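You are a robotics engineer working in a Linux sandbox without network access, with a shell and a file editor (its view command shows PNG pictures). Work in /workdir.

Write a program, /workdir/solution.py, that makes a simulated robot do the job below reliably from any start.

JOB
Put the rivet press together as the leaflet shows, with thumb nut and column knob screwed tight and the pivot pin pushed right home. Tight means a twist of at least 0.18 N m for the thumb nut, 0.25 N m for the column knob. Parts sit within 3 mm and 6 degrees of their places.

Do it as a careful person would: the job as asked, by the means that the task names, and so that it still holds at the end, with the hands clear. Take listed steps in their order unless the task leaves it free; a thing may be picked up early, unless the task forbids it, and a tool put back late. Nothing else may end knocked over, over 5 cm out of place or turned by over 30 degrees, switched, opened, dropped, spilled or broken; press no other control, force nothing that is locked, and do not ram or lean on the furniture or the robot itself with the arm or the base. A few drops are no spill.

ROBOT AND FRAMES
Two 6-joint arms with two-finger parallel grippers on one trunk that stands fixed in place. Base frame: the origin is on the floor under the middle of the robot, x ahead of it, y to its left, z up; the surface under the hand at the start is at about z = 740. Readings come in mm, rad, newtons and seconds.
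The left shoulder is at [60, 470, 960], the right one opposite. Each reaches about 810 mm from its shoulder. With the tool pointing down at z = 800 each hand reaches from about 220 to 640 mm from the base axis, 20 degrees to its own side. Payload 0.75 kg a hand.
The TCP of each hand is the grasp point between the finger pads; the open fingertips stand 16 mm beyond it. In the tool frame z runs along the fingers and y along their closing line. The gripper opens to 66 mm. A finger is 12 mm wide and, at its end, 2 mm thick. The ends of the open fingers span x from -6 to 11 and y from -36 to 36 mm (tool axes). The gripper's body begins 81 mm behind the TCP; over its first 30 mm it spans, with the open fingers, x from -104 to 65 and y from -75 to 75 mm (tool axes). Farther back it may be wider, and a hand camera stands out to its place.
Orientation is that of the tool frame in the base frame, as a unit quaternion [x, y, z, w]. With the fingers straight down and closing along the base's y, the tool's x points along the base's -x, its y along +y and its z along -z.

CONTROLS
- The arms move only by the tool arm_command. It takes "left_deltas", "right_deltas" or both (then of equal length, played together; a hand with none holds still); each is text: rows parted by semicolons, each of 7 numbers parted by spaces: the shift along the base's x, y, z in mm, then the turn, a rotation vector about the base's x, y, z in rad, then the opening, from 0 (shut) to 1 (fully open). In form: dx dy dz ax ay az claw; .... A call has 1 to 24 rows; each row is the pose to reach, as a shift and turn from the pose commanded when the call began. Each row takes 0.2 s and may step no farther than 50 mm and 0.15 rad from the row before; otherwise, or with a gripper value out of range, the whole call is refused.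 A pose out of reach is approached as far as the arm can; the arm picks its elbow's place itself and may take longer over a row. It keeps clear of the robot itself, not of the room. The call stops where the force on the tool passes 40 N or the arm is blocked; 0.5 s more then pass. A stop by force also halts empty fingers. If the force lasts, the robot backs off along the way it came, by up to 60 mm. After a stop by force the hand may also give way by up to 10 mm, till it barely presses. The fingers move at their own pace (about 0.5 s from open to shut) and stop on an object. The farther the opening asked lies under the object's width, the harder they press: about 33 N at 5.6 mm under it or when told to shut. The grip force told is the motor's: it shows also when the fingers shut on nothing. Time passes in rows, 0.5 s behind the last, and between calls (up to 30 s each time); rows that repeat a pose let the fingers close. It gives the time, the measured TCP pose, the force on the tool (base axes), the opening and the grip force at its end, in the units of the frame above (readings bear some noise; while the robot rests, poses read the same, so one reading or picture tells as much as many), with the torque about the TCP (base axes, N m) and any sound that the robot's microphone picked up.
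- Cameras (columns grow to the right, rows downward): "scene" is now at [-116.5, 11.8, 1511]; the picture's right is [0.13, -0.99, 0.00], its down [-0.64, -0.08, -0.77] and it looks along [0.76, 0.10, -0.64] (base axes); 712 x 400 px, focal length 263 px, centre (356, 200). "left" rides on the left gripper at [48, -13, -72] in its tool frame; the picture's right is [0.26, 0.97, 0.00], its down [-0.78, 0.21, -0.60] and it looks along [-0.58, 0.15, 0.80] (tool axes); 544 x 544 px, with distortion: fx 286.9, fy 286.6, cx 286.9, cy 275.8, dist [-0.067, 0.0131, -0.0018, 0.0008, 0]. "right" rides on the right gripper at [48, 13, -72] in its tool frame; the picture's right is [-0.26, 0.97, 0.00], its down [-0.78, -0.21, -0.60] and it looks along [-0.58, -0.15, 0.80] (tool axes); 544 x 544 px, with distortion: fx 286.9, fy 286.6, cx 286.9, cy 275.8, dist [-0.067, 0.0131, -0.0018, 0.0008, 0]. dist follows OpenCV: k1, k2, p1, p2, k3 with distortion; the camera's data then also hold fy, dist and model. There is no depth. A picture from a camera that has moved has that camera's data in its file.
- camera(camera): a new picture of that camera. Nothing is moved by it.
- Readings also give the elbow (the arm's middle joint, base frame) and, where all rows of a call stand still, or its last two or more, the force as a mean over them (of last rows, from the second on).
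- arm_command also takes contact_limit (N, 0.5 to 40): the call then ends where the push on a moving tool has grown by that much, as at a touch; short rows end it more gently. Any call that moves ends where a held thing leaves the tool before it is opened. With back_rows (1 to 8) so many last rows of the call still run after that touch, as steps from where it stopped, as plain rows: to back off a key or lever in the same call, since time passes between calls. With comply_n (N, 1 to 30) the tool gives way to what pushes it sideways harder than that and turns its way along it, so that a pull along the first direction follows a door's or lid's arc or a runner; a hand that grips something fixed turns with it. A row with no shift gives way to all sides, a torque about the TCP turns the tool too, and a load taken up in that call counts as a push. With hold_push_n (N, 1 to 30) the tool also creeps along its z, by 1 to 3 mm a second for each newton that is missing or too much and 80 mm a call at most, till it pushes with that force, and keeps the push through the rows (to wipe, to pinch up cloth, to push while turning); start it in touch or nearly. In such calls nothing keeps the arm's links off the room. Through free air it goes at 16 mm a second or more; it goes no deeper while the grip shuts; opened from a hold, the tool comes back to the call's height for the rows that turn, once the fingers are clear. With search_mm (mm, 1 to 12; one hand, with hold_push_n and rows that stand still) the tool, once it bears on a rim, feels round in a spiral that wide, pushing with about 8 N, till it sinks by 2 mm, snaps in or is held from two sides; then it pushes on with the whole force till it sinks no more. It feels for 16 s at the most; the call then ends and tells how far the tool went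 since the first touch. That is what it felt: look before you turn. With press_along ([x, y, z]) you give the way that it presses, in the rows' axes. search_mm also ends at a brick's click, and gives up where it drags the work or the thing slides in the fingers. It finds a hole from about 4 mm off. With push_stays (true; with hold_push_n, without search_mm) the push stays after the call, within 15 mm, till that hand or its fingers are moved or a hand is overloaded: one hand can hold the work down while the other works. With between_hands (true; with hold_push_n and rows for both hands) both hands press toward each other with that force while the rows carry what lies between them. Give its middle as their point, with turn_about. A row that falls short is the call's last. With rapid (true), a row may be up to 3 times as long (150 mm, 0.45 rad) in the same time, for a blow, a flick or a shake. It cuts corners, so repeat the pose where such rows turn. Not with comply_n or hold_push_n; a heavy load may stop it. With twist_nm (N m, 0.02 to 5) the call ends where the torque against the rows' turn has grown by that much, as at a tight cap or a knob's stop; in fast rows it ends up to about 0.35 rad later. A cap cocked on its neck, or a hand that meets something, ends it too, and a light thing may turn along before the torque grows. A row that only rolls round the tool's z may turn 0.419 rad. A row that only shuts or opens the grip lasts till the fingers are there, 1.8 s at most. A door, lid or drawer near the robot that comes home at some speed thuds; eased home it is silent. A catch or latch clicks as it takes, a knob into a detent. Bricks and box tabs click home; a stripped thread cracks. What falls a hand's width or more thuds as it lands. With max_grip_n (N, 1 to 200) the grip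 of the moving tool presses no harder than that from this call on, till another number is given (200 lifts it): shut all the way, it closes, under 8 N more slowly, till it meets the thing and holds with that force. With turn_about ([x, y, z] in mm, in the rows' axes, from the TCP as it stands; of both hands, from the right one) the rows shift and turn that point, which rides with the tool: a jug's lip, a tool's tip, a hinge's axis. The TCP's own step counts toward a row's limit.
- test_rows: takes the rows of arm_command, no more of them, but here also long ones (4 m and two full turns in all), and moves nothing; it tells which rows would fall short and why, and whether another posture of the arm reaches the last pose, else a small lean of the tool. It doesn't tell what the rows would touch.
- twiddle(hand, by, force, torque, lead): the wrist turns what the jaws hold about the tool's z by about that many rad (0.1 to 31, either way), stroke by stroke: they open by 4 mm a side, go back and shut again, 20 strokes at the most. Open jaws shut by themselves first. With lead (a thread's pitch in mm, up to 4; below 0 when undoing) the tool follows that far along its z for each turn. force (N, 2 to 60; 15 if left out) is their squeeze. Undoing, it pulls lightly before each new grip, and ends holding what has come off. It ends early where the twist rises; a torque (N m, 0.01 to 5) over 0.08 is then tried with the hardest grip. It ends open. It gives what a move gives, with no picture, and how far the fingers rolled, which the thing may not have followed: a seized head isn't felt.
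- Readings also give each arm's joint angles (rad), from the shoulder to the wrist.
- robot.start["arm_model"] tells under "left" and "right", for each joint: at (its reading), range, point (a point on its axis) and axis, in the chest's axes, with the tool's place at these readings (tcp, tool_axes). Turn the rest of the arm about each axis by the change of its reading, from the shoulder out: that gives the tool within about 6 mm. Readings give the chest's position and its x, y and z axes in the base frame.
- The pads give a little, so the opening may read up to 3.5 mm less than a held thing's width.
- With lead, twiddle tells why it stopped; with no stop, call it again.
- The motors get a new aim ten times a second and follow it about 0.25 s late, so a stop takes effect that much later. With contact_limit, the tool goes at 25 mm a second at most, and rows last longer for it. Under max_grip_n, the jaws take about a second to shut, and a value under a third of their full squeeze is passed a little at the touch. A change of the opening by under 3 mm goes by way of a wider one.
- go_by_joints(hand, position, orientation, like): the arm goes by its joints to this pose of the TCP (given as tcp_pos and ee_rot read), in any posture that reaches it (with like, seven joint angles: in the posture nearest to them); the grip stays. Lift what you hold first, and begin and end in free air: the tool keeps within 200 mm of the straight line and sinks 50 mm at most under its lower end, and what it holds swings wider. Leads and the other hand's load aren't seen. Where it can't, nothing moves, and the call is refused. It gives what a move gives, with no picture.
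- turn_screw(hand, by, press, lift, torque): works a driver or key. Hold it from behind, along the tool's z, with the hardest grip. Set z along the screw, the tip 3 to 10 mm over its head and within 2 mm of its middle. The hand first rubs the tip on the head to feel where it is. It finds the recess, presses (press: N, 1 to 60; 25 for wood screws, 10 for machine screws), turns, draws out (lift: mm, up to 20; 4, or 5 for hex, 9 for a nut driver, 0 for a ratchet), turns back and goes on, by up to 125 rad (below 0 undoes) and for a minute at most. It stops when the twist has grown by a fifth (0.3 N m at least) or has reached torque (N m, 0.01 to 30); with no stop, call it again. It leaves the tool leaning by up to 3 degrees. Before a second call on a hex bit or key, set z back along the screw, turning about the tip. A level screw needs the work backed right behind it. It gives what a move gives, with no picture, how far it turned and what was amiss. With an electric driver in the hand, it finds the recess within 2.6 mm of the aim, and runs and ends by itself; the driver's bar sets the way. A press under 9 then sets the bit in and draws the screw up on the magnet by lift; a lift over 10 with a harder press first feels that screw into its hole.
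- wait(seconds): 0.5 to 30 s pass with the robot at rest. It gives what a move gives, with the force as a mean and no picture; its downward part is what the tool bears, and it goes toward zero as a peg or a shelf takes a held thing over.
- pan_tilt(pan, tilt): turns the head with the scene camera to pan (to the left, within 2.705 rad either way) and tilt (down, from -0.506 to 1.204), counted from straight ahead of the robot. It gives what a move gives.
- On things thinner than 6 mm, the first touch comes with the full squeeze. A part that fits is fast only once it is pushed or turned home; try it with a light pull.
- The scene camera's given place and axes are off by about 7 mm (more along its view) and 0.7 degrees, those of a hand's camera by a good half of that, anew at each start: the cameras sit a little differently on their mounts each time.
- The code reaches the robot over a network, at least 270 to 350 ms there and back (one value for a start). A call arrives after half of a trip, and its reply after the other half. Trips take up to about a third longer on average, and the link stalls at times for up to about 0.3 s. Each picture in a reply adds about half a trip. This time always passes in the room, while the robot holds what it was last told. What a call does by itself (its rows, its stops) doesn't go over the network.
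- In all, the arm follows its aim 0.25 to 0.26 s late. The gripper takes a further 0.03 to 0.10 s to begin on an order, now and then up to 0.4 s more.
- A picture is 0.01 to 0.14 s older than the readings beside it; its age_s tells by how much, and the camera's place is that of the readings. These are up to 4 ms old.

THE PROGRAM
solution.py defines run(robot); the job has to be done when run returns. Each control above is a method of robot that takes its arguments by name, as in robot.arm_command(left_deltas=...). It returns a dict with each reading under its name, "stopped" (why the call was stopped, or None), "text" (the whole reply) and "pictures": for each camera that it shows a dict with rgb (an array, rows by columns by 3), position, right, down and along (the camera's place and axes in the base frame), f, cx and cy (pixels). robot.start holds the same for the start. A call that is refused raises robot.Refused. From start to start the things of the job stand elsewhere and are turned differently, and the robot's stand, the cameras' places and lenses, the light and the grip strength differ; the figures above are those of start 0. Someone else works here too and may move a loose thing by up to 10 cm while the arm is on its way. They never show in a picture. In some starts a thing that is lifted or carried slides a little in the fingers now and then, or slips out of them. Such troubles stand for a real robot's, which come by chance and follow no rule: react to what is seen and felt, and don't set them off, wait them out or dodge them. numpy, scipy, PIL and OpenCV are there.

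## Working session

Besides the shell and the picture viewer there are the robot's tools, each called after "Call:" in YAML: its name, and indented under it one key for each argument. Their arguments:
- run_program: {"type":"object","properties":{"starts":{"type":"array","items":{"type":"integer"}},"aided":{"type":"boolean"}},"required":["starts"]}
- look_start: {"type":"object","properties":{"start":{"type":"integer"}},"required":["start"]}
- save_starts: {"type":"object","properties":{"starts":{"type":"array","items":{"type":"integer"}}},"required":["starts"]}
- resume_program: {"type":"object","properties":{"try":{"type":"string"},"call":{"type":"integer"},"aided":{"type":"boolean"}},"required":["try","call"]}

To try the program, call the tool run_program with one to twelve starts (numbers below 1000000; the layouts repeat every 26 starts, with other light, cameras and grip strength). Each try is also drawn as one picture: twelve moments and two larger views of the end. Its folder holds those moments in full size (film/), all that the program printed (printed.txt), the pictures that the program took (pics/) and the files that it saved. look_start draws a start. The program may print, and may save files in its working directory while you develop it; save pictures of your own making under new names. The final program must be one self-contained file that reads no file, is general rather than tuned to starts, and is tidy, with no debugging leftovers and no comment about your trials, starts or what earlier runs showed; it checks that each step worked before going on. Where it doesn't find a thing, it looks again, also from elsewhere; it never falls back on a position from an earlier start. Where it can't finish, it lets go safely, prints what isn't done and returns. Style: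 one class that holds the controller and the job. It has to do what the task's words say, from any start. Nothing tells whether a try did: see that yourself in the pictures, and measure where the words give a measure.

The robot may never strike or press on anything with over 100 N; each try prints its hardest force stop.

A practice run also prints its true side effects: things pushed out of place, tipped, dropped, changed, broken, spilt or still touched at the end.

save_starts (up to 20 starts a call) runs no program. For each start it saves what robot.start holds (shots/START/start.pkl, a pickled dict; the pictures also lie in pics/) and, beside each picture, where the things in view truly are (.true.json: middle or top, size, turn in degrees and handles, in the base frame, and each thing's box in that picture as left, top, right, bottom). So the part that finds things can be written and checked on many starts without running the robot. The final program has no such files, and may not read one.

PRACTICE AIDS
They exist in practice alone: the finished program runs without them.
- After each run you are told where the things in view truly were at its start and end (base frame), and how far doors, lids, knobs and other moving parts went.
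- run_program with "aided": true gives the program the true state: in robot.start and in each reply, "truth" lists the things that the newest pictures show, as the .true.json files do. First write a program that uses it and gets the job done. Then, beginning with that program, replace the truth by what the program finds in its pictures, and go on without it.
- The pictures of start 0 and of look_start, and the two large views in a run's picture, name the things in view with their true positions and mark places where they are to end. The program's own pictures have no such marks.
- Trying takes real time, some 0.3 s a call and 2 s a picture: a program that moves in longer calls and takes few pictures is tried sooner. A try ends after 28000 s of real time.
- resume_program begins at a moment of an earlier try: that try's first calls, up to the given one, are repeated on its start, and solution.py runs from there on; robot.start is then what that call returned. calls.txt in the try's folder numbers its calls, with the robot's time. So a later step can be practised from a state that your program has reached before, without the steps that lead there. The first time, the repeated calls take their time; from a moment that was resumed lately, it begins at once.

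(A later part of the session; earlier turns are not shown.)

```bash
cd /workdir && cat src/g_move.py
```

```text
class RivetPressJob:
    # ------------------------------------------------------------ moving

    @staticmethod
    def mass(hand):
        return PARTS[hand.load.name].mass if hand.load else 0.0

    def give(self, hand, q, push):
        """How far the joints' aims have to lead them to carry the load and to push (N) at the pads."""
        arm = links(hand.shoulder, q)
        force = push + self.mass(hand) * GRAVITY * EZ
        return force @ leverage(arm, apply(arm.tool, PAD))[:3] / 1000 / JOINT_STIFFNESS

    def take_over(self, hand):
        """Commands the hand to stay where it is, so that its aim is known exactly."""
        hand.going, hand.give = np.zeros(6), self.give(hand, hand.q, 0)
        hand.aim = links(hand.shoulder, hand.q + hand.sag + hand.give).tool
        with suppress(self.robot.Refused):
            self.note(self.robot.go_by_joints(hand=hand.name, position=hand.aim[:3, 3].tolist(),
                                              orientation=Rotation.from_matrix(hand.aim[:3, :3]).as_quat().tolist()))

    def command(self, hand, steps, **options):
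        """Plays up to 24 rows, each a nudge of the hand's aim; returns why the arm stopped, if it did."""
        text = "; ".join(" ".join(f"{value:.5f}" for value in (*step, hand.opening / FULL_GAP)) for step in steps)
        try:
            stopped = self.note(self.robot.arm_command(**{hand.name + "_deltas": text}, **options))["stopped"]
        except self.robot.Refused as refusal:
            raise Setback(str(refusal)) from refusal
        hand.aim = nudged(hand.aim, steps[-1])
        if stopped:
            self.take_over(hand)
        return stopped

    def send(self, hand, aims, **options):
        """Commands joint aims, in as many rows as they need."""
        poses, last = [], hand.aim
        for T in (links(hand.shoulder, q).tool for q in aims):
            step = difference(T, last)
            poses.extend(between(last, T, int(max(norm(step[:3]) / 49, norm(step[3:]) / 0.148)) + 1))
            last = T
        for first in range(0, len(poses), 24):
            stopped = self.command(hand, [difference(T, hand.aim) for T in poses[first:first + 24]], **options)
            if stopped:
                return stopped
        return None

    def paced(self, hand, path):
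        """The path with postures put in where the shoulder could not rise fast enough."""
        for a, b in zip([hand.q, *path], path):
            pace = max(0.022 * shoulder_reserve(a, self.mass(hand)), 0.005)
            yield from np.linspace(a, b, int(max(a[1] - b[1], 0) / pace) + 2)[1:]

    def follow(self, hand, path, push=np.zeros(3), free=True, **options):
        """Leads the joints through postures, aiming ahead by their friction and by a push (N) at the pads.

        A joint that has no way to go is aimed at the middle of its friction, where it neither creeps nor presses.
        """
        aims, anchor, travelled = [], hand.q.copy(), np.zeros(6)
        idle = np.abs(np.subtract(path, hand.q)).max(0) <= 0.0007
        held = np.where(idle & (hand.going != 0), hand.q + hand.sag, joint_angles(hand.shoulder, hand.aim) - hand.give)
        hand.going = hand.going * ~idle
        for q in self.paced(hand, path):
            change = q - anchor
            moving = np.abs(change) > np.where(change * hand.going > 0, 0.0002, 0.0007)
            travelled = np.where(moving, np.where(change * hand.going > 0, travelled, 0) + np.abs(change), travelled)
            hand.going, anchor = np.where(moving, np.sign(change), hand.going), np.where(moving, q, anchor)
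            held = np.where(moving, q + hand.sag + hand.going * hand.friction, held)
            hand.give = self.give(hand, q, push)
            aims.append(held + hand.give)
        stopped = self.send(hand, aims, **options)
        if free and not stopped:
            miss = (held - hand.q - hand.sag - hand.going * hand.friction) * (travelled > 0)
            if np.abs(miss).max() > 0.04:
                self.take_over(hand)
            else:
                hand.sag = JOINT_SAG + np.clip(hand.sag + 0.7 * miss - JOINT_SAG, -JOINT_FRICTION - 0.002,
                                               JOINT_FRICTION + 0.002)
                hand.friction = np.clip(hand.friction + 0.2 * miss * hand.going, JOINT_FRICTION / 2, 2 * JOINT_FRICTION)
        return stopped

    def relax(self, hand):
        self.follow(hand, [hand.q], free=False)

    def inching(self, hand, point, shift):
        """The posture that shifts a point of the tool by a few mm, with the wrist and just one more joint.

        Where that would turn the tool too much, all joints take part.
        """
        J = leverage(links(hand.shoulder, hand.q + hand.error[:6]), point)
        shift_and_roll, change = np.vstack([J[:3], J[3:, 5] @ J[3:]]), np.zeros(6)
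        joints = max(([k, 3, 4, 5] for k in range(3)), key=lambda some: abs(np.linalg.det(shift_and_roll[:, some])))
        change[joints] = np.linalg.solve(shift_and_roll[:, joints], np.r_[shift, 0])
        change[:3] *= norm(J[:3, :3] @ change[:3]) > 0.7
        if norm(J[3:] @ change) > 2.5 * DEG:
            change = np.linalg.solve(J, np.r_[shift, 0, 0, 0])
        return hand.q + change

    def roll(self, hand, angle, step=0.4, **options):
        """Turns the wrist alone, to the given joint angle."""
        by = angle - joint_angles(hand.shoulder, hand.aim)[5]
        angles = np.linspace(0, by, int(abs(by) / step) + 2)[1:]
        return self.command(hand, np.outer(angles, np.r_[0, 0, 0, hand.aim[:3, 2]]), **options)

    def set_gap(self, hand, gap, **options):
        """Opens or shuts the fingers where the hand is."""
        hand.opening = float(np.clip(gap, 0, FULL_GAP))
        return self.send(hand, [joint_angles(hand.shoulder, hand.aim)] * 2, **options)

    def straight(self, hand, T, step):
        """Postures along the straight way of the tool to T, slowing down at its end."""
        start = self.tool(hand)
        way = difference(T, start)
        count = int((norm(way[:3]) + 150 * norm(way[3:])) / step) + 2
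        eased = 1 - (1 - np.arange(1, count + 1) / count) ** 1.5
        path = self.posture(hand, nudged(start, np.outer(eased, way)))
        if path[:, 2].min() < JOINTS_LOW[2] - 0.1 or np.abs(np.diff(path, axis=0)).max() > 1:
            raise Setback("the arm does not reach that far")
        return path

    def slide(self, hand, T, step=12.0):
        """Moves the tool straight to T through free air."""
        self.expect_free(self.follow(hand, self.straight(hand, T, step)))

    def bear(self, hand, T, push=np.zeros(3), step=2.5):
        """Moves the tool straight toward T while it may be in touch with something."""
        return self.follow(hand, self.straight(hand, T, step), push, free=False)

    @staticmethod
    def expect_free(stopped):
        if stopped:
            raise Setback(stopped)

    # ------------------------------------------------------------ keeping clear

    def obstacles(self, hand, *without):
        """What a hand has to keep clear of: things, the robot's platform and the other arm."""
        mate = self.other(hand)
        return Record(bodies=self.standing(hand.load, *without) + [(PLATFORM, np.eye(4))],
                      arms=[self.arm_shape(mate, mate.q, mate.gap)])

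    def arm_shape(self, hand, q, gap):
        tool = self.tool(hand, q)
        shoulder, _, elbow, wrist = links(hand.shoulder, q + hand.error[:6]).points[:4]
        return Record(tool=tool, solids=hand_solids(tool, gap),
                      bones=np.vstack([np.linspace(shoulder, elbow, 9), np.linspace(elbow, wrist, 9)]))

    def room(self, hand, T, gap, obstacles, cargo=None, enough=20.0):
        """The least clearance (up to `enough`) of the hand at T and of cargo, given as points of the tool frame."""
        points, berth = hand_skin(gap)
        if cargo is not None:
            points, berth = np.vstack([points, cargo]), np.r_[berth, np.zeros(len(cargo))]
        bones = links(hand.shoulder, self.posture(hand, T) + hand.error[:6]).points[2:4]
        points, berth = np.vstack([apply(T, points), np.linspace(*bones, 9)]), np.r_[berth, np.full(9, 45.0)]
        least = min(enough, (points[:, 2] - berth).min() - TABLE)
        low, high = (points - berth[:, None]).min(0) - enough, (points + berth[:, None]).max(0) + enough
        for body, place in obstacles.bodies:
            middle, half = apply(place, body.middle), np.abs(place[:3, :3]) @ body.bounds.half
            if least > 0 and np.all(middle + half > low) and np.all(middle - half < high):
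                least = min(least, (body_distance(body, place, points, enough + berth) - berth).min())
        for arm in obstacles.arms if least > 0 else ():
            least = min(least, (cdist(points, arm.bones).min(1) - berth).min() - 60)
            near = cdist(points, [apply(arm.tool, (0, 0, -70))])[:, 0] < 190 + berth
            for part, place in arm.solids if near.any() else ():
                distance = solid_distance(part, apply(inverse(place), points[near]))
                least = min(least, (distance - berth[near]).min() - 12)
        return least

    def cargo(self, hand):
        return apply(hand.load.T, hand.load.body.skin) if hand.load else None

    def passable(self, hand, a, b, obstacles, berth):
        """Whether the hand can go from posture a to b by its joints; near a and b it may be as close as there."""
        gap, cargo = max(hand.gap, hand.opening), self.cargo(hand)
        ends = [self.room(hand, self.tool(hand, q), gap, obstacles, cargo) for q in (a, b)]
        length = np.abs(b - a) @ (550, 550, 400, 200, 220, 110) * 0.6
        share = (np.arange(int(length / 14) + 1) + 0.5) / (int(length / 14) + 1)
        for t in np.random.default_rng(0).permutation(share):
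            needed = min(berth, ends[0] - 1 + 0.1 * t * length, ends[1] - 1 + 0.1 * (1 - t) * length)
            q = a + t * (b - a)
            if b[1] < a[1] - 0.02 and shoulder_reserve(q, self.mass(hand)) < 0.2:
                return False
            if self.room(hand, self.tool(hand, q), gap, obstacles, cargo) < needed:
                return False
        return True

    def lifted(self, hand, q, height):
        """Postures above the given one, drawn toward the shoulder as far as reach demands."""
        T = self.tool(hand, q)
        inward = unit((hand.shoulder - T[:3, 3]) * (1, 1, 0))
        options = self.posture(hand, shifted(T, height * EZ + np.outer(np.linspace(0, height, 6), inward)))
        return list(options[np.isfinite(strain(options))][:1])

    def home_pose(self, hand):
        return pose((330, 400 * hand.side, 1030), turn(EZ * -0.25 * hand.side) @ turn(EY * -0.25) @ DOWN)

    def route(self, hand, goal):
        """Postures that lead to the goal posture clear of everything, or None."""
        obstacles, start = self.obstacles(hand), hand.q
        home = self.posture(hand, self.home_pose(hand))
        ways = [[]]
        for height in (50, 110, 190):
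            up, down = self.lifted(hand, start, height), self.lifted(hand, goal, height)
            ways += [up, down, up + down]
        for height in (0, 60, 130):
            ways.append(self.lifted(hand, start, height) + [home] + self.lifted(hand, goal, height))
        random = np.random.default_rng(1)
        for _ in range(60):
            ways.append([q + random.normal(size=6) * (0.1, 0.15, 0.2, 0.1, 0.15, 0.1) - (0, 0.15, 0, 0, 0, 0)
                         for q in (start, (start + goal) / 2, goal)])
        gap, cargo = max(hand.gap, hand.opening), self.cargo(hand)
        for berth in (18, 9):
            for way in ways:
                stops = [start] + way + [goal]
                if (all(np.isfinite(strain(q)) and self.room(hand, self.tool(hand, q), gap, obstacles, cargo) >= berth
                        for q in way)
                        and all(self.passable(hand, a, b, obstacles, berth) for a, b in zip(stops, stops[1:]))):
                    return stops
        return None

    def travel(self, hand, T):
        """Moves the hand to T on a way that is clear."""
        goal = self.posture(hand, T)
        stops = self.route(hand, goal) if np.isfinite(strain(goal, 0.1)) else None
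        if stops is None:
            raise Setback("there is no clear way for the " + hand.name + " hand")
        path = []
        for a, b in zip(stops, stops[1:]):
            way = difference(self.tool(hand, b), self.tool(hand, a))
            count = int(max(norm(way[:3]) / 30, norm(way[3:]) / 0.11, np.abs(b - a).max() / 0.11)) + 2
            t = np.arange(1, count + 1)[:, None] / count
            path.extend(a + (b - a) * (t - 0.6 * np.sin(2 * np.pi * t) / (2 * np.pi)))
        self.expect_free(self.follow(hand, path + [goal]))

    def go_home(self, hand):
        home = self.home_pose(hand)
        if norm(difference(home, self.tool(hand))[:3]) > 30:
            if not self.route(hand, self.posture(hand, home)):
                self.draw_back(hand)
            self.travel(hand, home)
```

```bash
cd /workdir && cat src/i_plan.py src/j_handle.py
```

```text
class RivetPressJob:
    # ------------------------------------------------------------ choosing grips

    def seat(self, thing):
        part = PARTS[thing.name]
        return self.things[part.on].T @ part.seat

    def way_out(self, thing):
        """The direction, in the base frame, from which a part goes onto its seat."""
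        part = PARTS[thing.name]
        return self.things[part.on].T[:3, :3] @ part.way

    def standoff(self, thing, leeway):
        """How far out from its seat a part is, if it is within the leeway of its way in; else inf."""
        if self.things[PARTS[thing.name].on].T is None:
            return np.inf
        way, middle = self.way_out(thing), thing.body.middle
        off = apply(self.place(thing), middle) - apply(self.seat(thing), middle)
        return float(off @ way) if norm(cross(off, way)) < leeway else np.inf

    def engaged(self, thing):
        """Whether a part is on or in its rim."""
        part = PARTS[thing.name]
        return -30 < self.standoff(thing, 4 if part.twist else 12) < part.depth + 2

    def spots(self, thing, reserved):
        """Free places on the table, well apart, with what their closeness to other things costs."""
        grid = np.array([(x, y, TABLE) for x in range(270, 521, 25) for y in range(-400, 401, 25)])
        free = np.min([body_distance(body, T, grid + 5 * EZ, 200) for body, T in self.standing(thing) + reserved], 0)
        free -= np.sort(thing.body.bounds.half)[1]
        chosen = []
        for i in np.argsort(-free.clip(max=80) + 0.02 * np.abs(grid[:, 1])):
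            if free[i] > 20 and all(norm(grid[i] - grid[k]) > 70 for k in chosen):
                chosen.append(i)
        return [(grid[i], 1 - min(free[i], 80) / 80) for i in chosen]

    def stages(self, thing, rests, reserved=(), count=30):
        """Places where a part could be put down between two grips."""
        yaws = np.arange(12) * np.pi / 6
        stages = []
        for spot, cost in self.spots(thing, list(reserved))[:count]:
            for up in rests:
                alike = len(PARTS[thing.name].twins) > 20 and abs(up[2]) > 0.99
                stages += [Record(T=T, way=RUN_UP * EZ, cost=cost + angle_between(up, EZ), reserved=list(reserved))
                           for T in shifted(resting(thing.body, up, yaws[:1] if alike else yaws), spot)]
        return stages

    def awkwardness(self, thing, stop):
        """What it costs each hand, with each grip and turn, to hold a part at a stop; crowding is not counted."""
        grips = self.grips[thing.name]
        poses = stop.T @ PARTS[thing.name].twins @ grips.T[:, None]
        corners = np.vstack([s.corners for s in PALM[:3]] + [FINGER[0].corners])
        able = (poses[..., 2, :3] @ corners.T).min(-1) + poses[..., 2, 3] > TABLE + 1
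        able &= poses[..., 2, 2] < 0.2
        cost = np.full((2,) + able.shape, np.inf)
        poses = poses[able]
        poses = np.stack([poses, shifted(poses, stop.way), poses @ pose(-RUN_UP * EZ)])
        for k, hand in enumerate(self.hands if able.any() else ()):
            q = self.posture(hand, poses)
            lack = np.maximum(1.5 - shoulder_reserve(q[0], PARTS[thing.name].mass), 0)
            toil = 0.5 * lack if stop.T is thing.T else np.where(lack < 1, lack, np.inf)
            askew = 1 + poses[0, :, :3, 2] @ unit(stop.way)
            overhang = np.linalg.norm((apply(poses[0], PAD) - apply(stop.T, thing.body.middle))[:, :2], axis=1)
            toil += (overhang - 28).clip(0) / 3
            if stop.reserved is None and stop.T is not thing.T:
                toil += 3.5 * askew + 10 * np.maximum(STEADY_BEND - q[1, :, 2], 0)
            cost[k, able] = strain(q).max(0) + 0.5 * askew + toil
        return cost

    def crowding(self, hand, thing, stop, grip, twin):
        """What the things around cost a hand that holds a part at a stop; inf if they are in the way."""
        grips = self.grips[thing.name]
        T = stop.T @ PARTS[thing.name].twins[twin] @ grips.T[grip]
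        obstacles = Record(bodies=self.standing(thing) + [(PLATFORM, pose())], arms=[])
        least = 10.0
        for place, spare in ((T, SPARE), (T, 0), (T @ pose(-RUN_UP / 2 * EZ), SPARE), (T @ pose(-RUN_UP * EZ), SPARE),
                             (shifted(T, stop.way), SPARE)):
            least = self.room(hand, place, grips.width[grip] + spare, obstacles, enough=least)
            if least < 1.2:
                return np.inf
        if stop.T is thing.T and not self.hoist(hand, thing, T, grips.width[grip], obstacles)[1]:
            return np.inf
        if stop.reserved is not None:
            skin = apply(stop.T, thing.body.skin)
            if min(body_distance(body, T, skin, 12).min() for body, T in obstacles.bodies + stop.reserved) < 12:
                return np.inf
        return 2 * (1 - least / 10) ** 2

    def cheapest_legs(self, thing, stops, ends, axial=False):
        """The cheapest chain of carries from the first stop to one of the ends, as a list of legs, or None.

        Only the grips on the chain that is best so far are tested against the things around.
        """
        grips, part = self.grips[thing.name], PARTS[thing.name]
        cost = np.array([self.awkwardness(thing, stop) for stop in stops])
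        if axial:
            cost[np.ix_(ends, range(2), ~grips.axial)] = np.inf
        best, tested = cost.min(-1), set()
        finish = np.where(np.isin(np.arange(len(stops)), ends), 0, np.inf)
        toll = np.array([np.inf] + [stop.cost for stop in stops[1:]])
        for _ in range(4000):
            value, choices = finish, []
            for _ in range(4 if len(stops) > len(ends) + 1 else 1):
                onward = best + (toll + value)[:, None, None]
                total = (best + onward.min(0) + grips.cost + 2.5).reshape(len(stops), -1)
                choices.append((total.argmin(1), onward.argmin(0).ravel()))
                value = np.minimum(finish, total.min(1))
            if not np.isfinite(value[0]):
                return None
            legs, at, changed = [], 0, False
            while at not in ends:
                picks, targets = choices.pop()
                k, grip = divmod(picks[at], len(grips.T))
                pair = at, targets[picks[at]]
                twins = [cost[i, k, grip].argmin() for i in pair]
                legs.append(Record(hand=self.hands[k], grip=grips.T[grip], width=grips.width[grip], cost=value[0],
                                   twin=part.twins[twins[0]], stop=stops[pair[1]], turn=part.twins[twins[1]]))
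                for i, twin in zip(pair, twins):
                    if (i, k, grip, twin) not in tested:
                        tested.add((i, k, grip, twin))
                        cost[i, k, grip, twin] += self.crowding(self.hands[k], thing, stops[i], grip, twin)
                        best[i, k, grip], changed = cost[i, k, grip].min(), True
                at = pair[1]
            if not changed:
                return legs
        return None

    def plan(self, thing):
        """The carries that bring a part to its seat: one if that is good enough, else by way of the table."""
        part, way = PARTS[thing.name], self.way_out(thing)
        stops = [Record(T=thing.T, way=RUN_UP * EZ, reserved=None)]
        stops += [Record(T=shifted(self.seat(thing), drop * way), way=(part.depth + 25 - drop) * way, drop=drop,
                         cost=drop / 13, reserved=None) for drop in {0.0, part.drop}]
        ends = list(range(1, len(stops)))
        legs = self.cheapest_legs(thing, stops, ends, part.twist)
        if not legs or legs[0].cost > 7.5:
            stops += self.stages(thing, part.rests[:1])
            legs = self.cheapest_legs(thing, stops, ends, part.twist)
        legs = legs or self.cheapest_legs(thing, stops + self.stages(thing, part.rests[1:], count=6), ends, part.twist)
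        if not legs:
            self.forget(thing)
            raise Setback("no grip brings the " + thing.name + " to its place")
        return legs

    def distrust(self, thing, grip, by):
        """Makes a grip dearer, along with those that meet the thing at the same height and slant."""
        grips = self.grips[thing.name]
        grips.cost += by * (np.abs(grips.T[:, 2] - grip[2]).max(1) < 0.01)

    def plan_aside(self, thing, reserved):
        """The carry that brings a part to a place on the table which is clear of the reserved ones, or None."""
        ups = PARTS[thing.name].rests
        for rests in (ups[:1], ups[1:]):
            stops = [Record(T=thing.T, way=RUN_UP * EZ, reserved=None)] + self.stages(thing, rests, reserved, 14)
            legs = self.cheapest_legs(thing, stops, list(range(1, len(stops))))
            if legs:
                return legs[0]
        return None
class RivetPressJob:
    # ------------------------------------------------------------ taking and putting down

    def hoist(self, hand, thing, T, gap, obstacles):
        """Postures that raise a part held at T, and whether they are clear of the obstacles.

        Where the shoulder is too weak for that, the part is first slid nearer as far as there is room. Then the
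        elbow raises it, and the wrist swings it in until the shoulder can take over.
        """
        def weak(there):
            return shoulder_reserve(self.posture(hand, there), PARTS[thing.name].mass) < 0.5

        cargo, poses = apply(inverse(T) @ self.place(thing), thing.body.skin), [T]
        step = 6 * unit((hand.shoulder - T[:3, 3]) * (1, 1, 0))
        while weak(poses[-1]) and self.room(hand, shifted(poses[-1], step + 6 * EZ), gap, obstacles, cargo) > 4.5:
            poses.append(shifted(poses[-1], step))
        T = poses[-1]
        if not weak(T):
            return self.posture(hand, np.vstack([poses, between(T, shifted(T, RUN_UP * EZ), 8)])), True
        arm = links(hand.shoulder, self.posture(hand, T))
        axis, (elbow, wrist) = arm.axes[1], arm.points[2:4]
        swings = apply(pose(elbow) @ spun(axis, np.linspace(0.1, -0.9, 201)) @ pose(-elbow), wrist) - wrist
        clear = True
        for k in range(1, 30):
            pitched = pose(wrist) @ spun(axis, max(k - 7, 0) * 2.5 * DEG) @ pose(-wrist) @ T
            rise = min(k / 7, 1) * RUN_UP + apply(T, cargo)[:, 2].min() - apply(pitched, cargo)[:, 2].min()
            poses.append(shifted(pitched, swings[np.abs(swings[:, 2] - rise).argmin()]))
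            if k >= 7:
                clear = clear and self.room(hand, poses[-1], gap, obstacles, cargo) > 6
                if not weak(poses[-1]):
                    break
        path = self.posture(hand, np.array(poses))
        return path, clear and not weak(poses[-1]) and np.isfinite(strain(path)).all()

    def backed(self, hand, T):
        """A pose behind T at which the open fingers are clear of what they straddle at T."""
        poses, obstacles = T @ pose(np.outer(RUN_UP + np.arange(0, 31, 10), -EZ)), self.obstacles(hand)
        return next((T for T in poses if np.isfinite(strain(self.posture(hand, T)))
                     and self.room(hand, T, hand.opening, obstacles) >= 12), poses[0])

    def take_hold(self, hand, thing, grip, width):
        """Comes up to a thing, looking at it on the way, and shuts the fingers on it."""
        hand.opening = min(width + SPARE, FULL_GAP)
        self.travel(hand, self.backed(hand, thing.T @ grip))
        for back, step in ((12, 6), (0, 3)):
            meant = thing.T @ grip
            self.sighted(hand, thing)
            off = difference(thing.T @ grip, meant)
            if norm(off[:3]) > 12 or norm(off[3:]) > 15 * DEG:
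                raise Setback("the " + thing.name + " has moved")
            self.slide(hand, thing.T @ grip @ pose(-back * EZ), step)
        for _ in range(2):
            if norm(apply(thing.T @ grip, PAD) - apply(self.tool(hand), PAD)) > 2.5:
                self.slide(hand, thing.T @ grip, 3)
        self.set_gap(hand, 0)
        if not width - 4 < hand.gap < width + 3:
            self.unsettle(thing, 3)
            self.distrust(thing, grip, 1.0)
            raise Setback("the fingers missed the " + thing.name)
        self.squeeze = self.readings[hand.name + "_grasp_force"]

    def pick(self, thing, leg):
        """Takes a part up with the planned grip and measures how it sits in the hand."""
        hand = leg.hand
        self.go_home(self.other(hand))
        self.believe(thing, thing.T @ leg.twin, self.cov[np.ix_(thing.slots, thing.slots)])
        self.take_hold(hand, thing, leg.grip, leg.width)
        meant, met = (pose(-PAD) @ inverse(T) for T in (leg.grip, inverse(thing.T) @ self.tool(hand)))
        off = difference(met @ inverse(meant), pose()) * (1, 0, 1, 0, 1, 0)
        self.believe(thing, self.tool(hand) @ pose(PAD) @ nudged(pose(), off) @ meant, np.zeros((6, 6)), hand)
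        hand.load = thing
        if self.engaged(thing):
            self.back_out(hand)
        else:
            path, _ = self.hoist(hand, thing, self.tool(hand), hand.gap, self.obstacles(hand))
            self.expect_free(self.follow(hand, path, free=False))
        self.check_load(hand, 1.0)

    def check_load(self, hand, doubt=0.3):
        """Measures how the held part sits in the hand now."""
        if hand.gap < 2:
            raise Setback("the " + hand.load.name + " has slipped out")
        self.unsettle(hand.load, doubt)
        return self.sighted(hand, hand.load)

    def carrying(self, hand, T):
        """The tool pose that brings the held part to T."""
        return T @ inverse(hand.load.T)

    def let_go(self, hand, T, spare=SPARE):
        """Opens the fingers around the held part, which is expected at T."""
        self.relax(hand)
        self.set_gap(hand, hand.gap + spare)
        self.believe(hand.load, T, np.diag(np.array([1, 1, 1.5, 0.02, 0.02, 0.02]) ** 2))
        hand.load = None

    def draw_back(self, hand):
        self.slide(hand, self.backed(hand, self.tool(hand)), 6)

    def put_down(self, hand, T):
        """Lowers the held part onto the table and lets it go."""
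        thing = hand.load
        self.travel(hand, self.carrying(hand, shifted(T, RUN_UP * EZ)))
        for height, step in ((14, 8), (4, 4)):
            with suppress(Setback):
                self.check_load(hand)
            self.slide(hand, self.carrying(hand, shifted(T, height * EZ)), step)
        self.bear(hand, self.carrying(hand, shifted(T, -1.0 * EZ)))
        now = self.place(thing)
        self.let_go(hand, shifted(T, (now - T)[:3, 3] * (1, 1, 0)))
        self.draw_back(hand)
        self.sighted(hand, thing)

    def set_aside(self, thing, reserved):
        """Moves a part clear of the reserved places; tells whether there was a grip for that."""
        leg = self.plan_aside(thing, reserved)
        if leg:
            self.pick(thing, leg)
            self.put_down(leg.hand, leg.stop.T @ leg.turn)
        return bool(leg)
```

```bash
cd /workdir && cat src/k_mount.py src/m_job.py
```

```text
class RivetPressJob:
    # ------------------------------------------------------------ mounting

    def station(self, hand, leg, height):
        """The tool pose that holds the part at a height over its seat."""
        thing = hand.load
        return self.carrying(hand, shifted(self.seat(thing) @ leg.turn, height * self.way_out(thing)))

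    def misfit(self, thing, leg):
        """Height of a part's leading end over its seat, its sideways miss there and its turn from it."""
        seat, T, way = self.seat(thing) @ leg.turn, self.place(thing), self.way_out(thing)
        lead = apply(inverse(leg.turn), PARTS[thing.name].lead)
        off = apply(T, lead) - apply(seat, lead)
        return float(off @ way), off - (off @ way) * way, difference(T, seat)[3:]

    def watch(self, hand, points, poses):
        """Brings the other camera to where it sees the points from the side and leaves this hand its poses."""
        mate, sight = self.other(hand), unit(points.mean(0) - self.camera(hand)[:3, 3])

        def cost(heading, dip, distance):
            ray = np.stack([np.cos(heading) * np.cos(dip), np.sin(heading) * np.cos(dip), -np.sin(dip)], -1)
            return 1.5 * (ray @ sight) ** 2 + 1.5 * (dip - 0.3) ** 2 + distance / 120

        obstacles = self.obstacles(mate)
        obstacles.arms += [self.arm_shape(hand, self.posture(hand, T), hand.gap + SPARE) for T in poses]
        self.go_to_first(mate, self.viewpoints(mate, points, cost, obstacles, self.standing(),
                                               hand_solids(self.tool(hand), hand.gap)))

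    def hover(self, hand, leg):
        """Holds the part a little over where it goes in, with the other camera on it."""
        thing, part = hand.load, PARTS[hand.load.name]
        if part.twist:
            rolls = self.posture(hand, self.carrying(hand, self.seat(thing) @ part.twins))[:, 5]
            leg.turn = part.twins[np.abs(rolls + STROKE - 0.1).argmin()]
        self.travel(hand, self.station(hand, leg, part.depth + 25))
        self.slide(hand, self.station(hand, leg, part.depth + 11), 4)
        seated = self.station(hand, leg, leg.stop.drop)
        poses = [seated, seated @ pose(-RUN_UP * EZ)] + list(seated @ ROUND[::3] if part.twist else ())
        near = thing.body.point[cdist(thing.body.point, [apply(inverse(leg.turn), part.lead)])[:, 0] < 32]
        self.watch(hand, apply(self.place(thing), near[::len(near) // 40 + 1]), poses)

    def unsettle_press(self, times):
        for name in ["foot"] + self.mounted:
            self.unsettle(self.things[name], times)

    def check_press(self, views):
        """Makes sure that no part put on since the last screwed one is gone, if the pictures should show it plainly."""
        loose = takewhile(lambda name: not PARTS[name].twist, self.mounted[::-1])
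        for thing in [self.things[name] for name in loose if not PARTS[name].slack]:
            fits = [view.fits[thing.name] for view in views if view.fits.get(thing.name)]
            if any(fit.share > 0.5 for fit in fits) and all(fit.match < 0.3 for fit in fits):
                self.unsettle(thing, 1)
                if not (any([self.measure(view, thing) for view in views]) and self.seated(thing)):
                    self.forget(thing)
                    raise Setback("the " + thing.name + " has left its seat")
        if not any(view.seen & {"foot", *self.mounted} for view in views):
            self.sighted(views[-1].hand, self.things["foot"])

    def refit(self, views, thing):
        """Takes a held part to have slipped farther than was allowed for, if the pictures then fit clearly better."""
        T, tool = self.place(thing), self.tool(thing.holder)
        spread = lever_arm(T[:3, 3] - apply(tool, PAD)) @ np.kron(np.eye(2), tool[:3, :3]) * GRIP_DOUBT
        for view in views:
            view.T = self.camera(view.hand)
        near, far = (fit_pose(views, thing.body, T, times ** 2 * spread @ spread.T, self.standing(thing))
                     for times in (0.3, 4))
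        if near and far and far.match > near.match + 0.04:
            self.believe(thing, far.T, 4 * far.cov, thing.holder)

    def review(self, hand, leg, doubt=0.7):
        """Looks at the held part with both cameras; returns its height over its seat."""
        self.unsettle_press(0.25 * doubt)
        views = [self.check_load(hand, doubt), self.look(self.other(hand))]
        self.check_press(views)
        self.refit(views, hand.load)
        return self.misfit(hand.load, leg)[0]

    def centred(self, hand, leg, height):
        """A posture close by that has the held part's leading end on its line, at a height over its seat."""
        thing = hand.load
        now, miss, _ = self.misfit(thing, leg)
        lead = apply(self.place(thing) @ inverse(leg.turn), PARTS[thing.name].lead)
        return self.inching(hand, lead, (height - now) * self.way_out(thing) - miss)

    def line_up(self, hand, leg, rim):
        """Brings the held part to just over a rim."""
        self.review(hand, leg, 0.3)
        height, miss, askew = self.misfit(hand.load, leg)
        if height > rim + 16 or norm(miss) > 2 or norm(askew) > 1.2 * DEG:
            self.slide(hand, self.station(hand, leg, rim + 11), 4)
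        for above in (6.5, 3):
            self.expect_free(self.follow(hand, np.linspace(hand.q, self.centred(hand, leg, rim + above), 4)[1:]))
        self.review(hand, leg, 0.2)

    def push(self, thing):
        return -PARTS[thing.name].push * self.way_out(thing)

    def rub(self, hand, leg, reach):
        """Presses the held part on and circles it inward, with the wrist alone."""
        q = self.centred(hand, leg, self.misfit(hand.load, leg)[0] - 1)
        radius = reach / TOOL_LENGTH * np.interp(SCAN, (0, 0.7, 2, 2 * np.pi), (0, 1, 1, 0))
        path = np.tile(q, (len(SCAN), 1))
        path[:, 3] += radius * np.cos(3 * SCAN) / np.sin(q[4])
        path[:, 4] += radius * np.sin(3 * SCAN)
        self.follow(hand, path, self.push(hand.load), free=False)

    def swing(self, hand, leg):
        """Presses the held part on and swings it a little about its leading end."""
        thing = hand.load
        pivot = pose(apply(self.seat(thing), PARTS[thing.name].lead))
        poses = (pivot @ spun(self.way_out(thing), 2.5 * DEG * np.sin(SCAN)) @ inverse(pivot)
                 @ self.station(hand, leg, self.misfit(thing, leg)[0] - 1))
        self.follow(hand, self.posture(hand, poses), self.push(thing), free=False)

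    def enter(self, hand, leg, rim):
        """Works the held part's leading end past a rim; tells whether it went."""
        thing, part = hand.load, PARTS[hand.load.name]
        self.line_up(hand, leg, rim)
        now, under = self.misfit(thing, leg)[0], rim - (1.0 if part.twist else 1.5) + part.slack
        leeway = 4 - part.slack / 2 if rim == part.depth else 10
        first, last = (self.centred(hand, leg, height) for height in (now - 0.5, min(now, rim) - 1))
        self.follow(hand, [first, *np.linspace(first, last, 4)], self.push(thing) / 2, free=False)
        for reach in (1.3, 2.2):
            if self.misfit(thing, leg)[0] > under:
                self.rub(hand, leg, reach)
            if self.review(hand, leg) < under and norm(self.misfit(thing, leg)[1]) < leeway:
                return True
        now, miss, _ = self.misfit(thing, leg)
        return bool(part.twist) and now < rim + 1.5 and norm(miss) < 2.5

    def feed(self, hand, leg):
        """Moves the entered part on in short steps and works it past snags; tells whether it reached its seat."""
        thing, end, snags = hand.load, leg.stop.drop, 0
        while snags < 4:
            goal = max(self.misfit(thing, leg)[0] - 7, end)
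            self.bear(hand, self.station(hand, leg, goal), self.push(thing) * (goal == 0), step=3)
            if self.misfit(thing, leg)[0] < goal + 4 and goal > end:
                continue
            if self.review(hand, leg) < PARTS[thing.name].home:
                return True
            snags += 1
            if thing.name == "guide":
                self.swing(hand, leg)
            else:
                self.rub(hand, leg, 1.8)
        return False

    def back_out(self, hand):
        """Draws the held part off its rim, if it is on or in it."""
        rest = PARTS[hand.load.name].depth + 11 - self.standoff(hand.load, 20)
        if rest > 2:
            self.bear(hand, shifted(self.tool(hand), rest * self.way_out(hand.load)), step=4)

    def insert(self, hand, leg):
        """Works the held part onto its seat or its thread, backing off and lining up anew where it does not go."""
        part = PARTS[hand.load.name]
        finish = self.catch_thread if part.twist else self.feed
        for _ in range(7):
            if all(self.enter(hand, leg, rim) for rim in part.rims) and finish(hand, leg):
                return
            self.back_out(hand)
            if part.twist:
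                self.roll(hand, 0.1 - STROKE)
        raise Setback("it does not go in")

    def mount(self, hand, leg):
        """Sets the held part on its seat, screws it down if it has a thread, and lets it go."""
        thing = hand.load
        self.hover(hand, leg)
        self.insert(hand, leg)
        if PARTS[thing.name].twist:
            self.let_go(hand, shifted(self.seat(thing), self.misfit(thing, leg)[0] * EZ), 10)
            self.screw_down(hand, thing)
        else:
            self.let_go(hand, self.seat(thing) @ leg.turn)

    # ------------------------------------------------------------ screwing

    def centre_on(self, hand, thing):
        """Sets the open hand's roll axis on that of a round part, with the pads at its pinch."""
        axis, grip = -thing.T[:3, 2], np.r_[-hand.error[6:8], PAD[2]]
        pinch = apply(thing.T, PARTS[thing.name].pinches[0][0])
        for _ in range(3):
            tool = self.tool(hand)
            off = pinch - apply(tool, grip)
            if norm(off[:2]) < 1.3 and abs(off[2]) < 2.2:
                return
            T = pose(pinch, aligning(tool[:3, 2], axis) @ tool[:3, :3]) @ pose(-grip)
            if norm(off) > 8:
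                for place in (tool, T):
                    self.slide(hand, shifted(place, -25 * axis), 6)
            if norm(off) > 8 or angle_between(tool[:3, 2], axis) > 3 * DEG:
                self.slide(hand, T, 3)
            else:
                self.follow(hand, [self.inching(hand, pinch, off * (1, 1, abs(off[2]) > 1.5))] * 2)
            self.relax(hand)

    def catch_thread(self, hand, leg):
        """Gives the held part its first turn; tells whether it then holds against a light pull."""
        thing, way = hand.load, self.way_out(hand.load)
        before = self.misfit(thing, leg)[0]
        self.relax(hand)
        self.roll(hand, STROKE)
        self.bear(hand, shifted(self.tool(hand), 2 * way), 4 * way)
        return self.review(hand, leg) < before + 1

    def stroke(self, hand, thing, start, end, step, twist):
        """Grips a part on its thread, rolls the wrist and lets go; tells whether the twist grew by that much."""
        width = PARTS[thing.name].pinches[0][2]
        self.expect_free(self.roll(hand, start))
        self.centre_on(hand, thing)
        self.set_gap(hand, 0)
        stopped = self.roll(hand, end, step, twist_nm=twist) if abs(hand.gap - width) < 3.5 else None
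        held = abs(hand.gap - width) < 3.5
        self.set_gap(hand, width + 10)
        if held:
            thing.T = shifted(thing.T, -EZ * (hand.q[5] - start) / (2 * np.pi) * PARTS[thing.name].pitch)
        else:
            self.look(hand)
        return held and "torque" in (stopped or "")

    def screw_down(self, hand, thing):
        """Runs a part down its thread, stroke by stroke, and then tightens it slowly, well over what is asked.

        Where the fingers slip before that, less of a margin has to do.
        """
        part, margins = PARTS[thing.name], [1.5, 1.5, 1.3, 1.15, 1.15]
        for _ in range(24):
            if self.stroke(hand, thing, -STROKE, STROKE, 0.4, 0.1) and self.standoff(thing, 20) < part.home and margins:
                if self.stroke(hand, thing, 0, 1.2, 0.06, margins.pop(0) * part.twist):
                    return
        raise Setback("the " + thing.name + " does not come tight")

    def screw_on(self, hand, thing):
        """Comes back to a part that is on its thread and screws it down."""
        width, grips = PARTS[thing.name].pinches[0][2], self.grips[thing.name]
        poses = thing.T @ ROUND @ grips.T[grips.axial][0]
        grip = inverse(thing.T) @ poses[np.abs(self.posture(hand, poses)[:, 5]).argmin()]
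        self.go_home(self.other(hand))
        self.take_hold(hand, thing, grip, width)
        self.set_gap(hand, width + 10)
        self.screw_down(hand, thing)

    # ------------------------------------------------------------ setting the head straight

    def swivel(self):
        """How far the ram's bore stands to the side of the die."""
        head = self.things["head"]
        return apply(inverse(self.seat(head)) @ head.T, PARTS["ram"].seat[:3, 3])[0]

    def poking(self, hand, side):
        """Tool poses, the easiest first, that have the shut fingertips just off one side of the head's nose."""
        heading, dip, roll = np.mgrid[-30:31:30, 25:66:10, 0:360:30].reshape(3, -1) * DEG
        poses = (self.things["head"].T @ pose((side * 28, -55, 19)) @ spun(EZ, heading)
                 @ spun(EY, -side * (np.pi / 2 + dip)) @ spun(EZ, roll) @ pose(-FINGERTIP))
        costs = strain(self.posture(hand, poses)) + heading ** 2 + (dip - 0.7) ** 2
        obstacles = self.obstacles(hand)
        for i in np.argsort(costs)[:np.isfinite(costs).sum()]:
            ahead = shifted(poses[i], -10 * side * self.things["head"].T[:3, 0])
            if (self.room(hand, poses[i], 0, obstacles) > 5
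                    and self.room(hand, ahead, 0, self.obstacles(hand, self.things["head"])) > 8):
                yield poses[i]

    def straighten(self):
        """Nudges the head, which the push on the pin swivels within its play, back over the die."""
        head, side = self.things["head"], np.sign(self.swivel())
        hand, inward = self.hands[int(side > 0)], -side * head.T[:3, 0]
        self.clear_hands()
        hand.opening = 0
        self.go_to_first(hand, (shifted(T, -25 * inward) for T in self.poking(hand, side)))
        away = self.tool(hand)
        poised = shifted(away, 25 * inward)
        self.watch(hand, apply(head.T, np.mgrid[-19:20:38, -74:-20:13, -40:41:20].reshape(3, -1).T), [poised])
        self.sighted(hand, head)
        self.slide(hand, poised, 5)
        for push in range(9):
            self.unsettle_press(0.2)
            self.check_press([self.look(self.other(hand)), self.look(hand)])
            if side * self.swivel() < STRAIGHT / 2:
                break
            air = body_distance(head.body, head.T, apply(self.tool(hand), hand_skin(0)[0]), 20).min()
            way = air - 1 if air > 3 else max(air, 0) + min(side * self.swivel(), 1.5)
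            q = self.inching(hand, apply(self.tool(hand), FINGERTIP), way * inward)
            self.follow(hand, np.linspace(hand.q, q, 4)[1:], 0.7 * max(push - 2, 0) * inward, free=False)
        self.slide(hand, away, 5)
        self.unsettle_press(0.2)
        self.check_press([self.look(self.other(hand)), self.look(hand)])
class RivetPressJob:
    # ------------------------------------------------------------ the assembly

    def seated(self, thing):
        """Whether a part sits where it belongs, in any of its like turns."""
        part = PARTS[thing.name]
        places = self.seat(thing) @ part.twins
        offs = [(norm(apply(thing.T, thing.body.middle) - apply(T, thing.body.middle)),
                 norm(difference(thing.T, T)[3:]) if len(places) < 20 else angle_between(thing.T[:3, 2], T[:3, 2]))
                for T in places]
        return (any(shift < 3 + part.slack / 2 and tilt < 6 * DEG for shift, tilt in offs)
                and self.standoff(thing, 20) < part.home + 0.4)

    def install(self, thing):
        """Takes a part one carry nearer its seat; if that brings it there, checks how it sits."""
        part, hand = PARTS[thing.name], self.nearer_hand(thing)
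        if part.twist and self.engaged(thing):
            self.screw_on(hand, thing)
        elif self.seated(thing):
            return self.mounted.append(thing.name)
        else:
            leg = self.plan(thing)[0]
            hand = leg.hand
            self.distrust(thing, leg.grip, 0.3)
            self.pick(thing, leg)
            if leg.stop.reserved is not None:
                return self.put_down(hand, leg.stop.T @ leg.turn)
            if part.twist and angle_between(thing.T[:3, 2], -EZ) > 5 * DEG:
                return self.unload(hand)
            self.begun.append(thing.name)
            self.mount(hand, leg)
        self.draw_back(hand)
        self.unsettle_press(0.7)
        self.check_press([self.look(self.other(hand)), self.sighted(hand, thing)])
        if not self.seated(thing):
            raise Setback("the " + thing.name + " does not sit right")
        self.mounted.append(thing.name)

    def unload(self, hand):
        """Puts the held part down wherever the present grip allows; a part on its thread is left there."""
        thing, part = hand.load, PARTS[hand.load.name]
        if part.twist and self.engaged(thing):
            return self.let_go(hand, self.place(thing))
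        self.back_out(hand)
        obstacles = self.obstacles(hand)
        for rests in (part.rests, [-thing.T[2, :3]]):
            stages = self.stages(thing, rests, count=12)
            places = np.array([stage.T for stage in stages]).reshape(-1, 1, 4, 4) @ part.twins
            tools = self.carrying(hand, places)
            costs = strain(self.posture(hand, np.stack([tools, shifted(tools, RUN_UP * EZ)]))).max(0)
            costs += np.array([stage.cost for stage in stages])[:, None]
            for i in zip(*np.unravel_index(np.argsort(costs, axis=None)[:np.isfinite(costs).sum()], costs.shape)):
                if self.room(hand, tools[i], hand.gap + SPARE, obstacles, enough=3) > 1:
                    return self.put_down(hand, places[i])
        raise Setback("there is no place to put the " + thing.name + " down")

    def clear_hand(self, hand):
        if hand.load and hand.gap < 2:
            self.forget(hand.load)
            hand.load = None
        if hand.load:
            self.unload(hand)
        elif hand.opening == 0:
            self.set_gap(hand, hand.gap + SPARE)
        if self.room(hand, self.tool(hand), hand.gap, self.obstacles(hand)) < 12:
            with suppress(Setback):
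                self.draw_back(hand)
        self.go_home(hand)

    def clear_hands(self):
        """Frees both hands, whatever they were doing, and takes them home."""
        first, second = sorted(self.hands, key=lambda hand: hand.load is not None)
        with suppress(Setback):
            self.clear_hand(first)
        self.clear_hand(second)
        self.clear_hand(first)

    def undone(self):
        return [name for name in PARTS if name not in self.mounted]

    def advance(self):
        """Does the next thing that the job needs; a ram that has sunk too deep shows that its spring is gone."""
        self.seek_at_seat(0.6)
        if self.missing():
            return self.survey()
        if not self.undone():
            return self.straighten()
        first, *later = (self.things[name] for name in self.undone())
        early = [thing for thing in later if thing.name in self.begun and self.engaged(thing)]
        if not self.begun and misplacement(*on_plan(self.things["foot"].T)) > 1.5:
            self.bring_foot()
        elif PARTS[first.name].drop and self.engaged(first) and self.standoff(first, 12) < -10:
            self.forget(self.things[self.mounted[-1]])
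        elif not (early and self.set_aside(early[-1], [])):
            self.install(first)

    def report(self, setback):
        print("Setback:", setback)

    def assemble(self):
        """Works until all is mounted; after a setback it clears the hands and goes on from how things are."""
        for hand in self.hands:
            self.take_over(hand)
        upset, best, effort = False, 0, 0
        while effort < (PATIENCE if self.undone() else 4 if self.missing() or abs(self.swivel()) > STRAIGHT else 0):
            try:
                if upset:
                    self.clear_hands()
                self.advance()
                upset = False
            except Setback as setback:
                self.report(setback)
                upset = True
            effort = 0 if len(self.mounted) > best else effort + 1
            best = max(best, len(self.mounted))
        with suppress(Setback):
            self.clear_hands()
        print("Not mounted: " + ", ".join(self.undone()) if self.undone() else "The press is assembled.")


def run(robot):
    RivetPressJob(robot).assemble()
```

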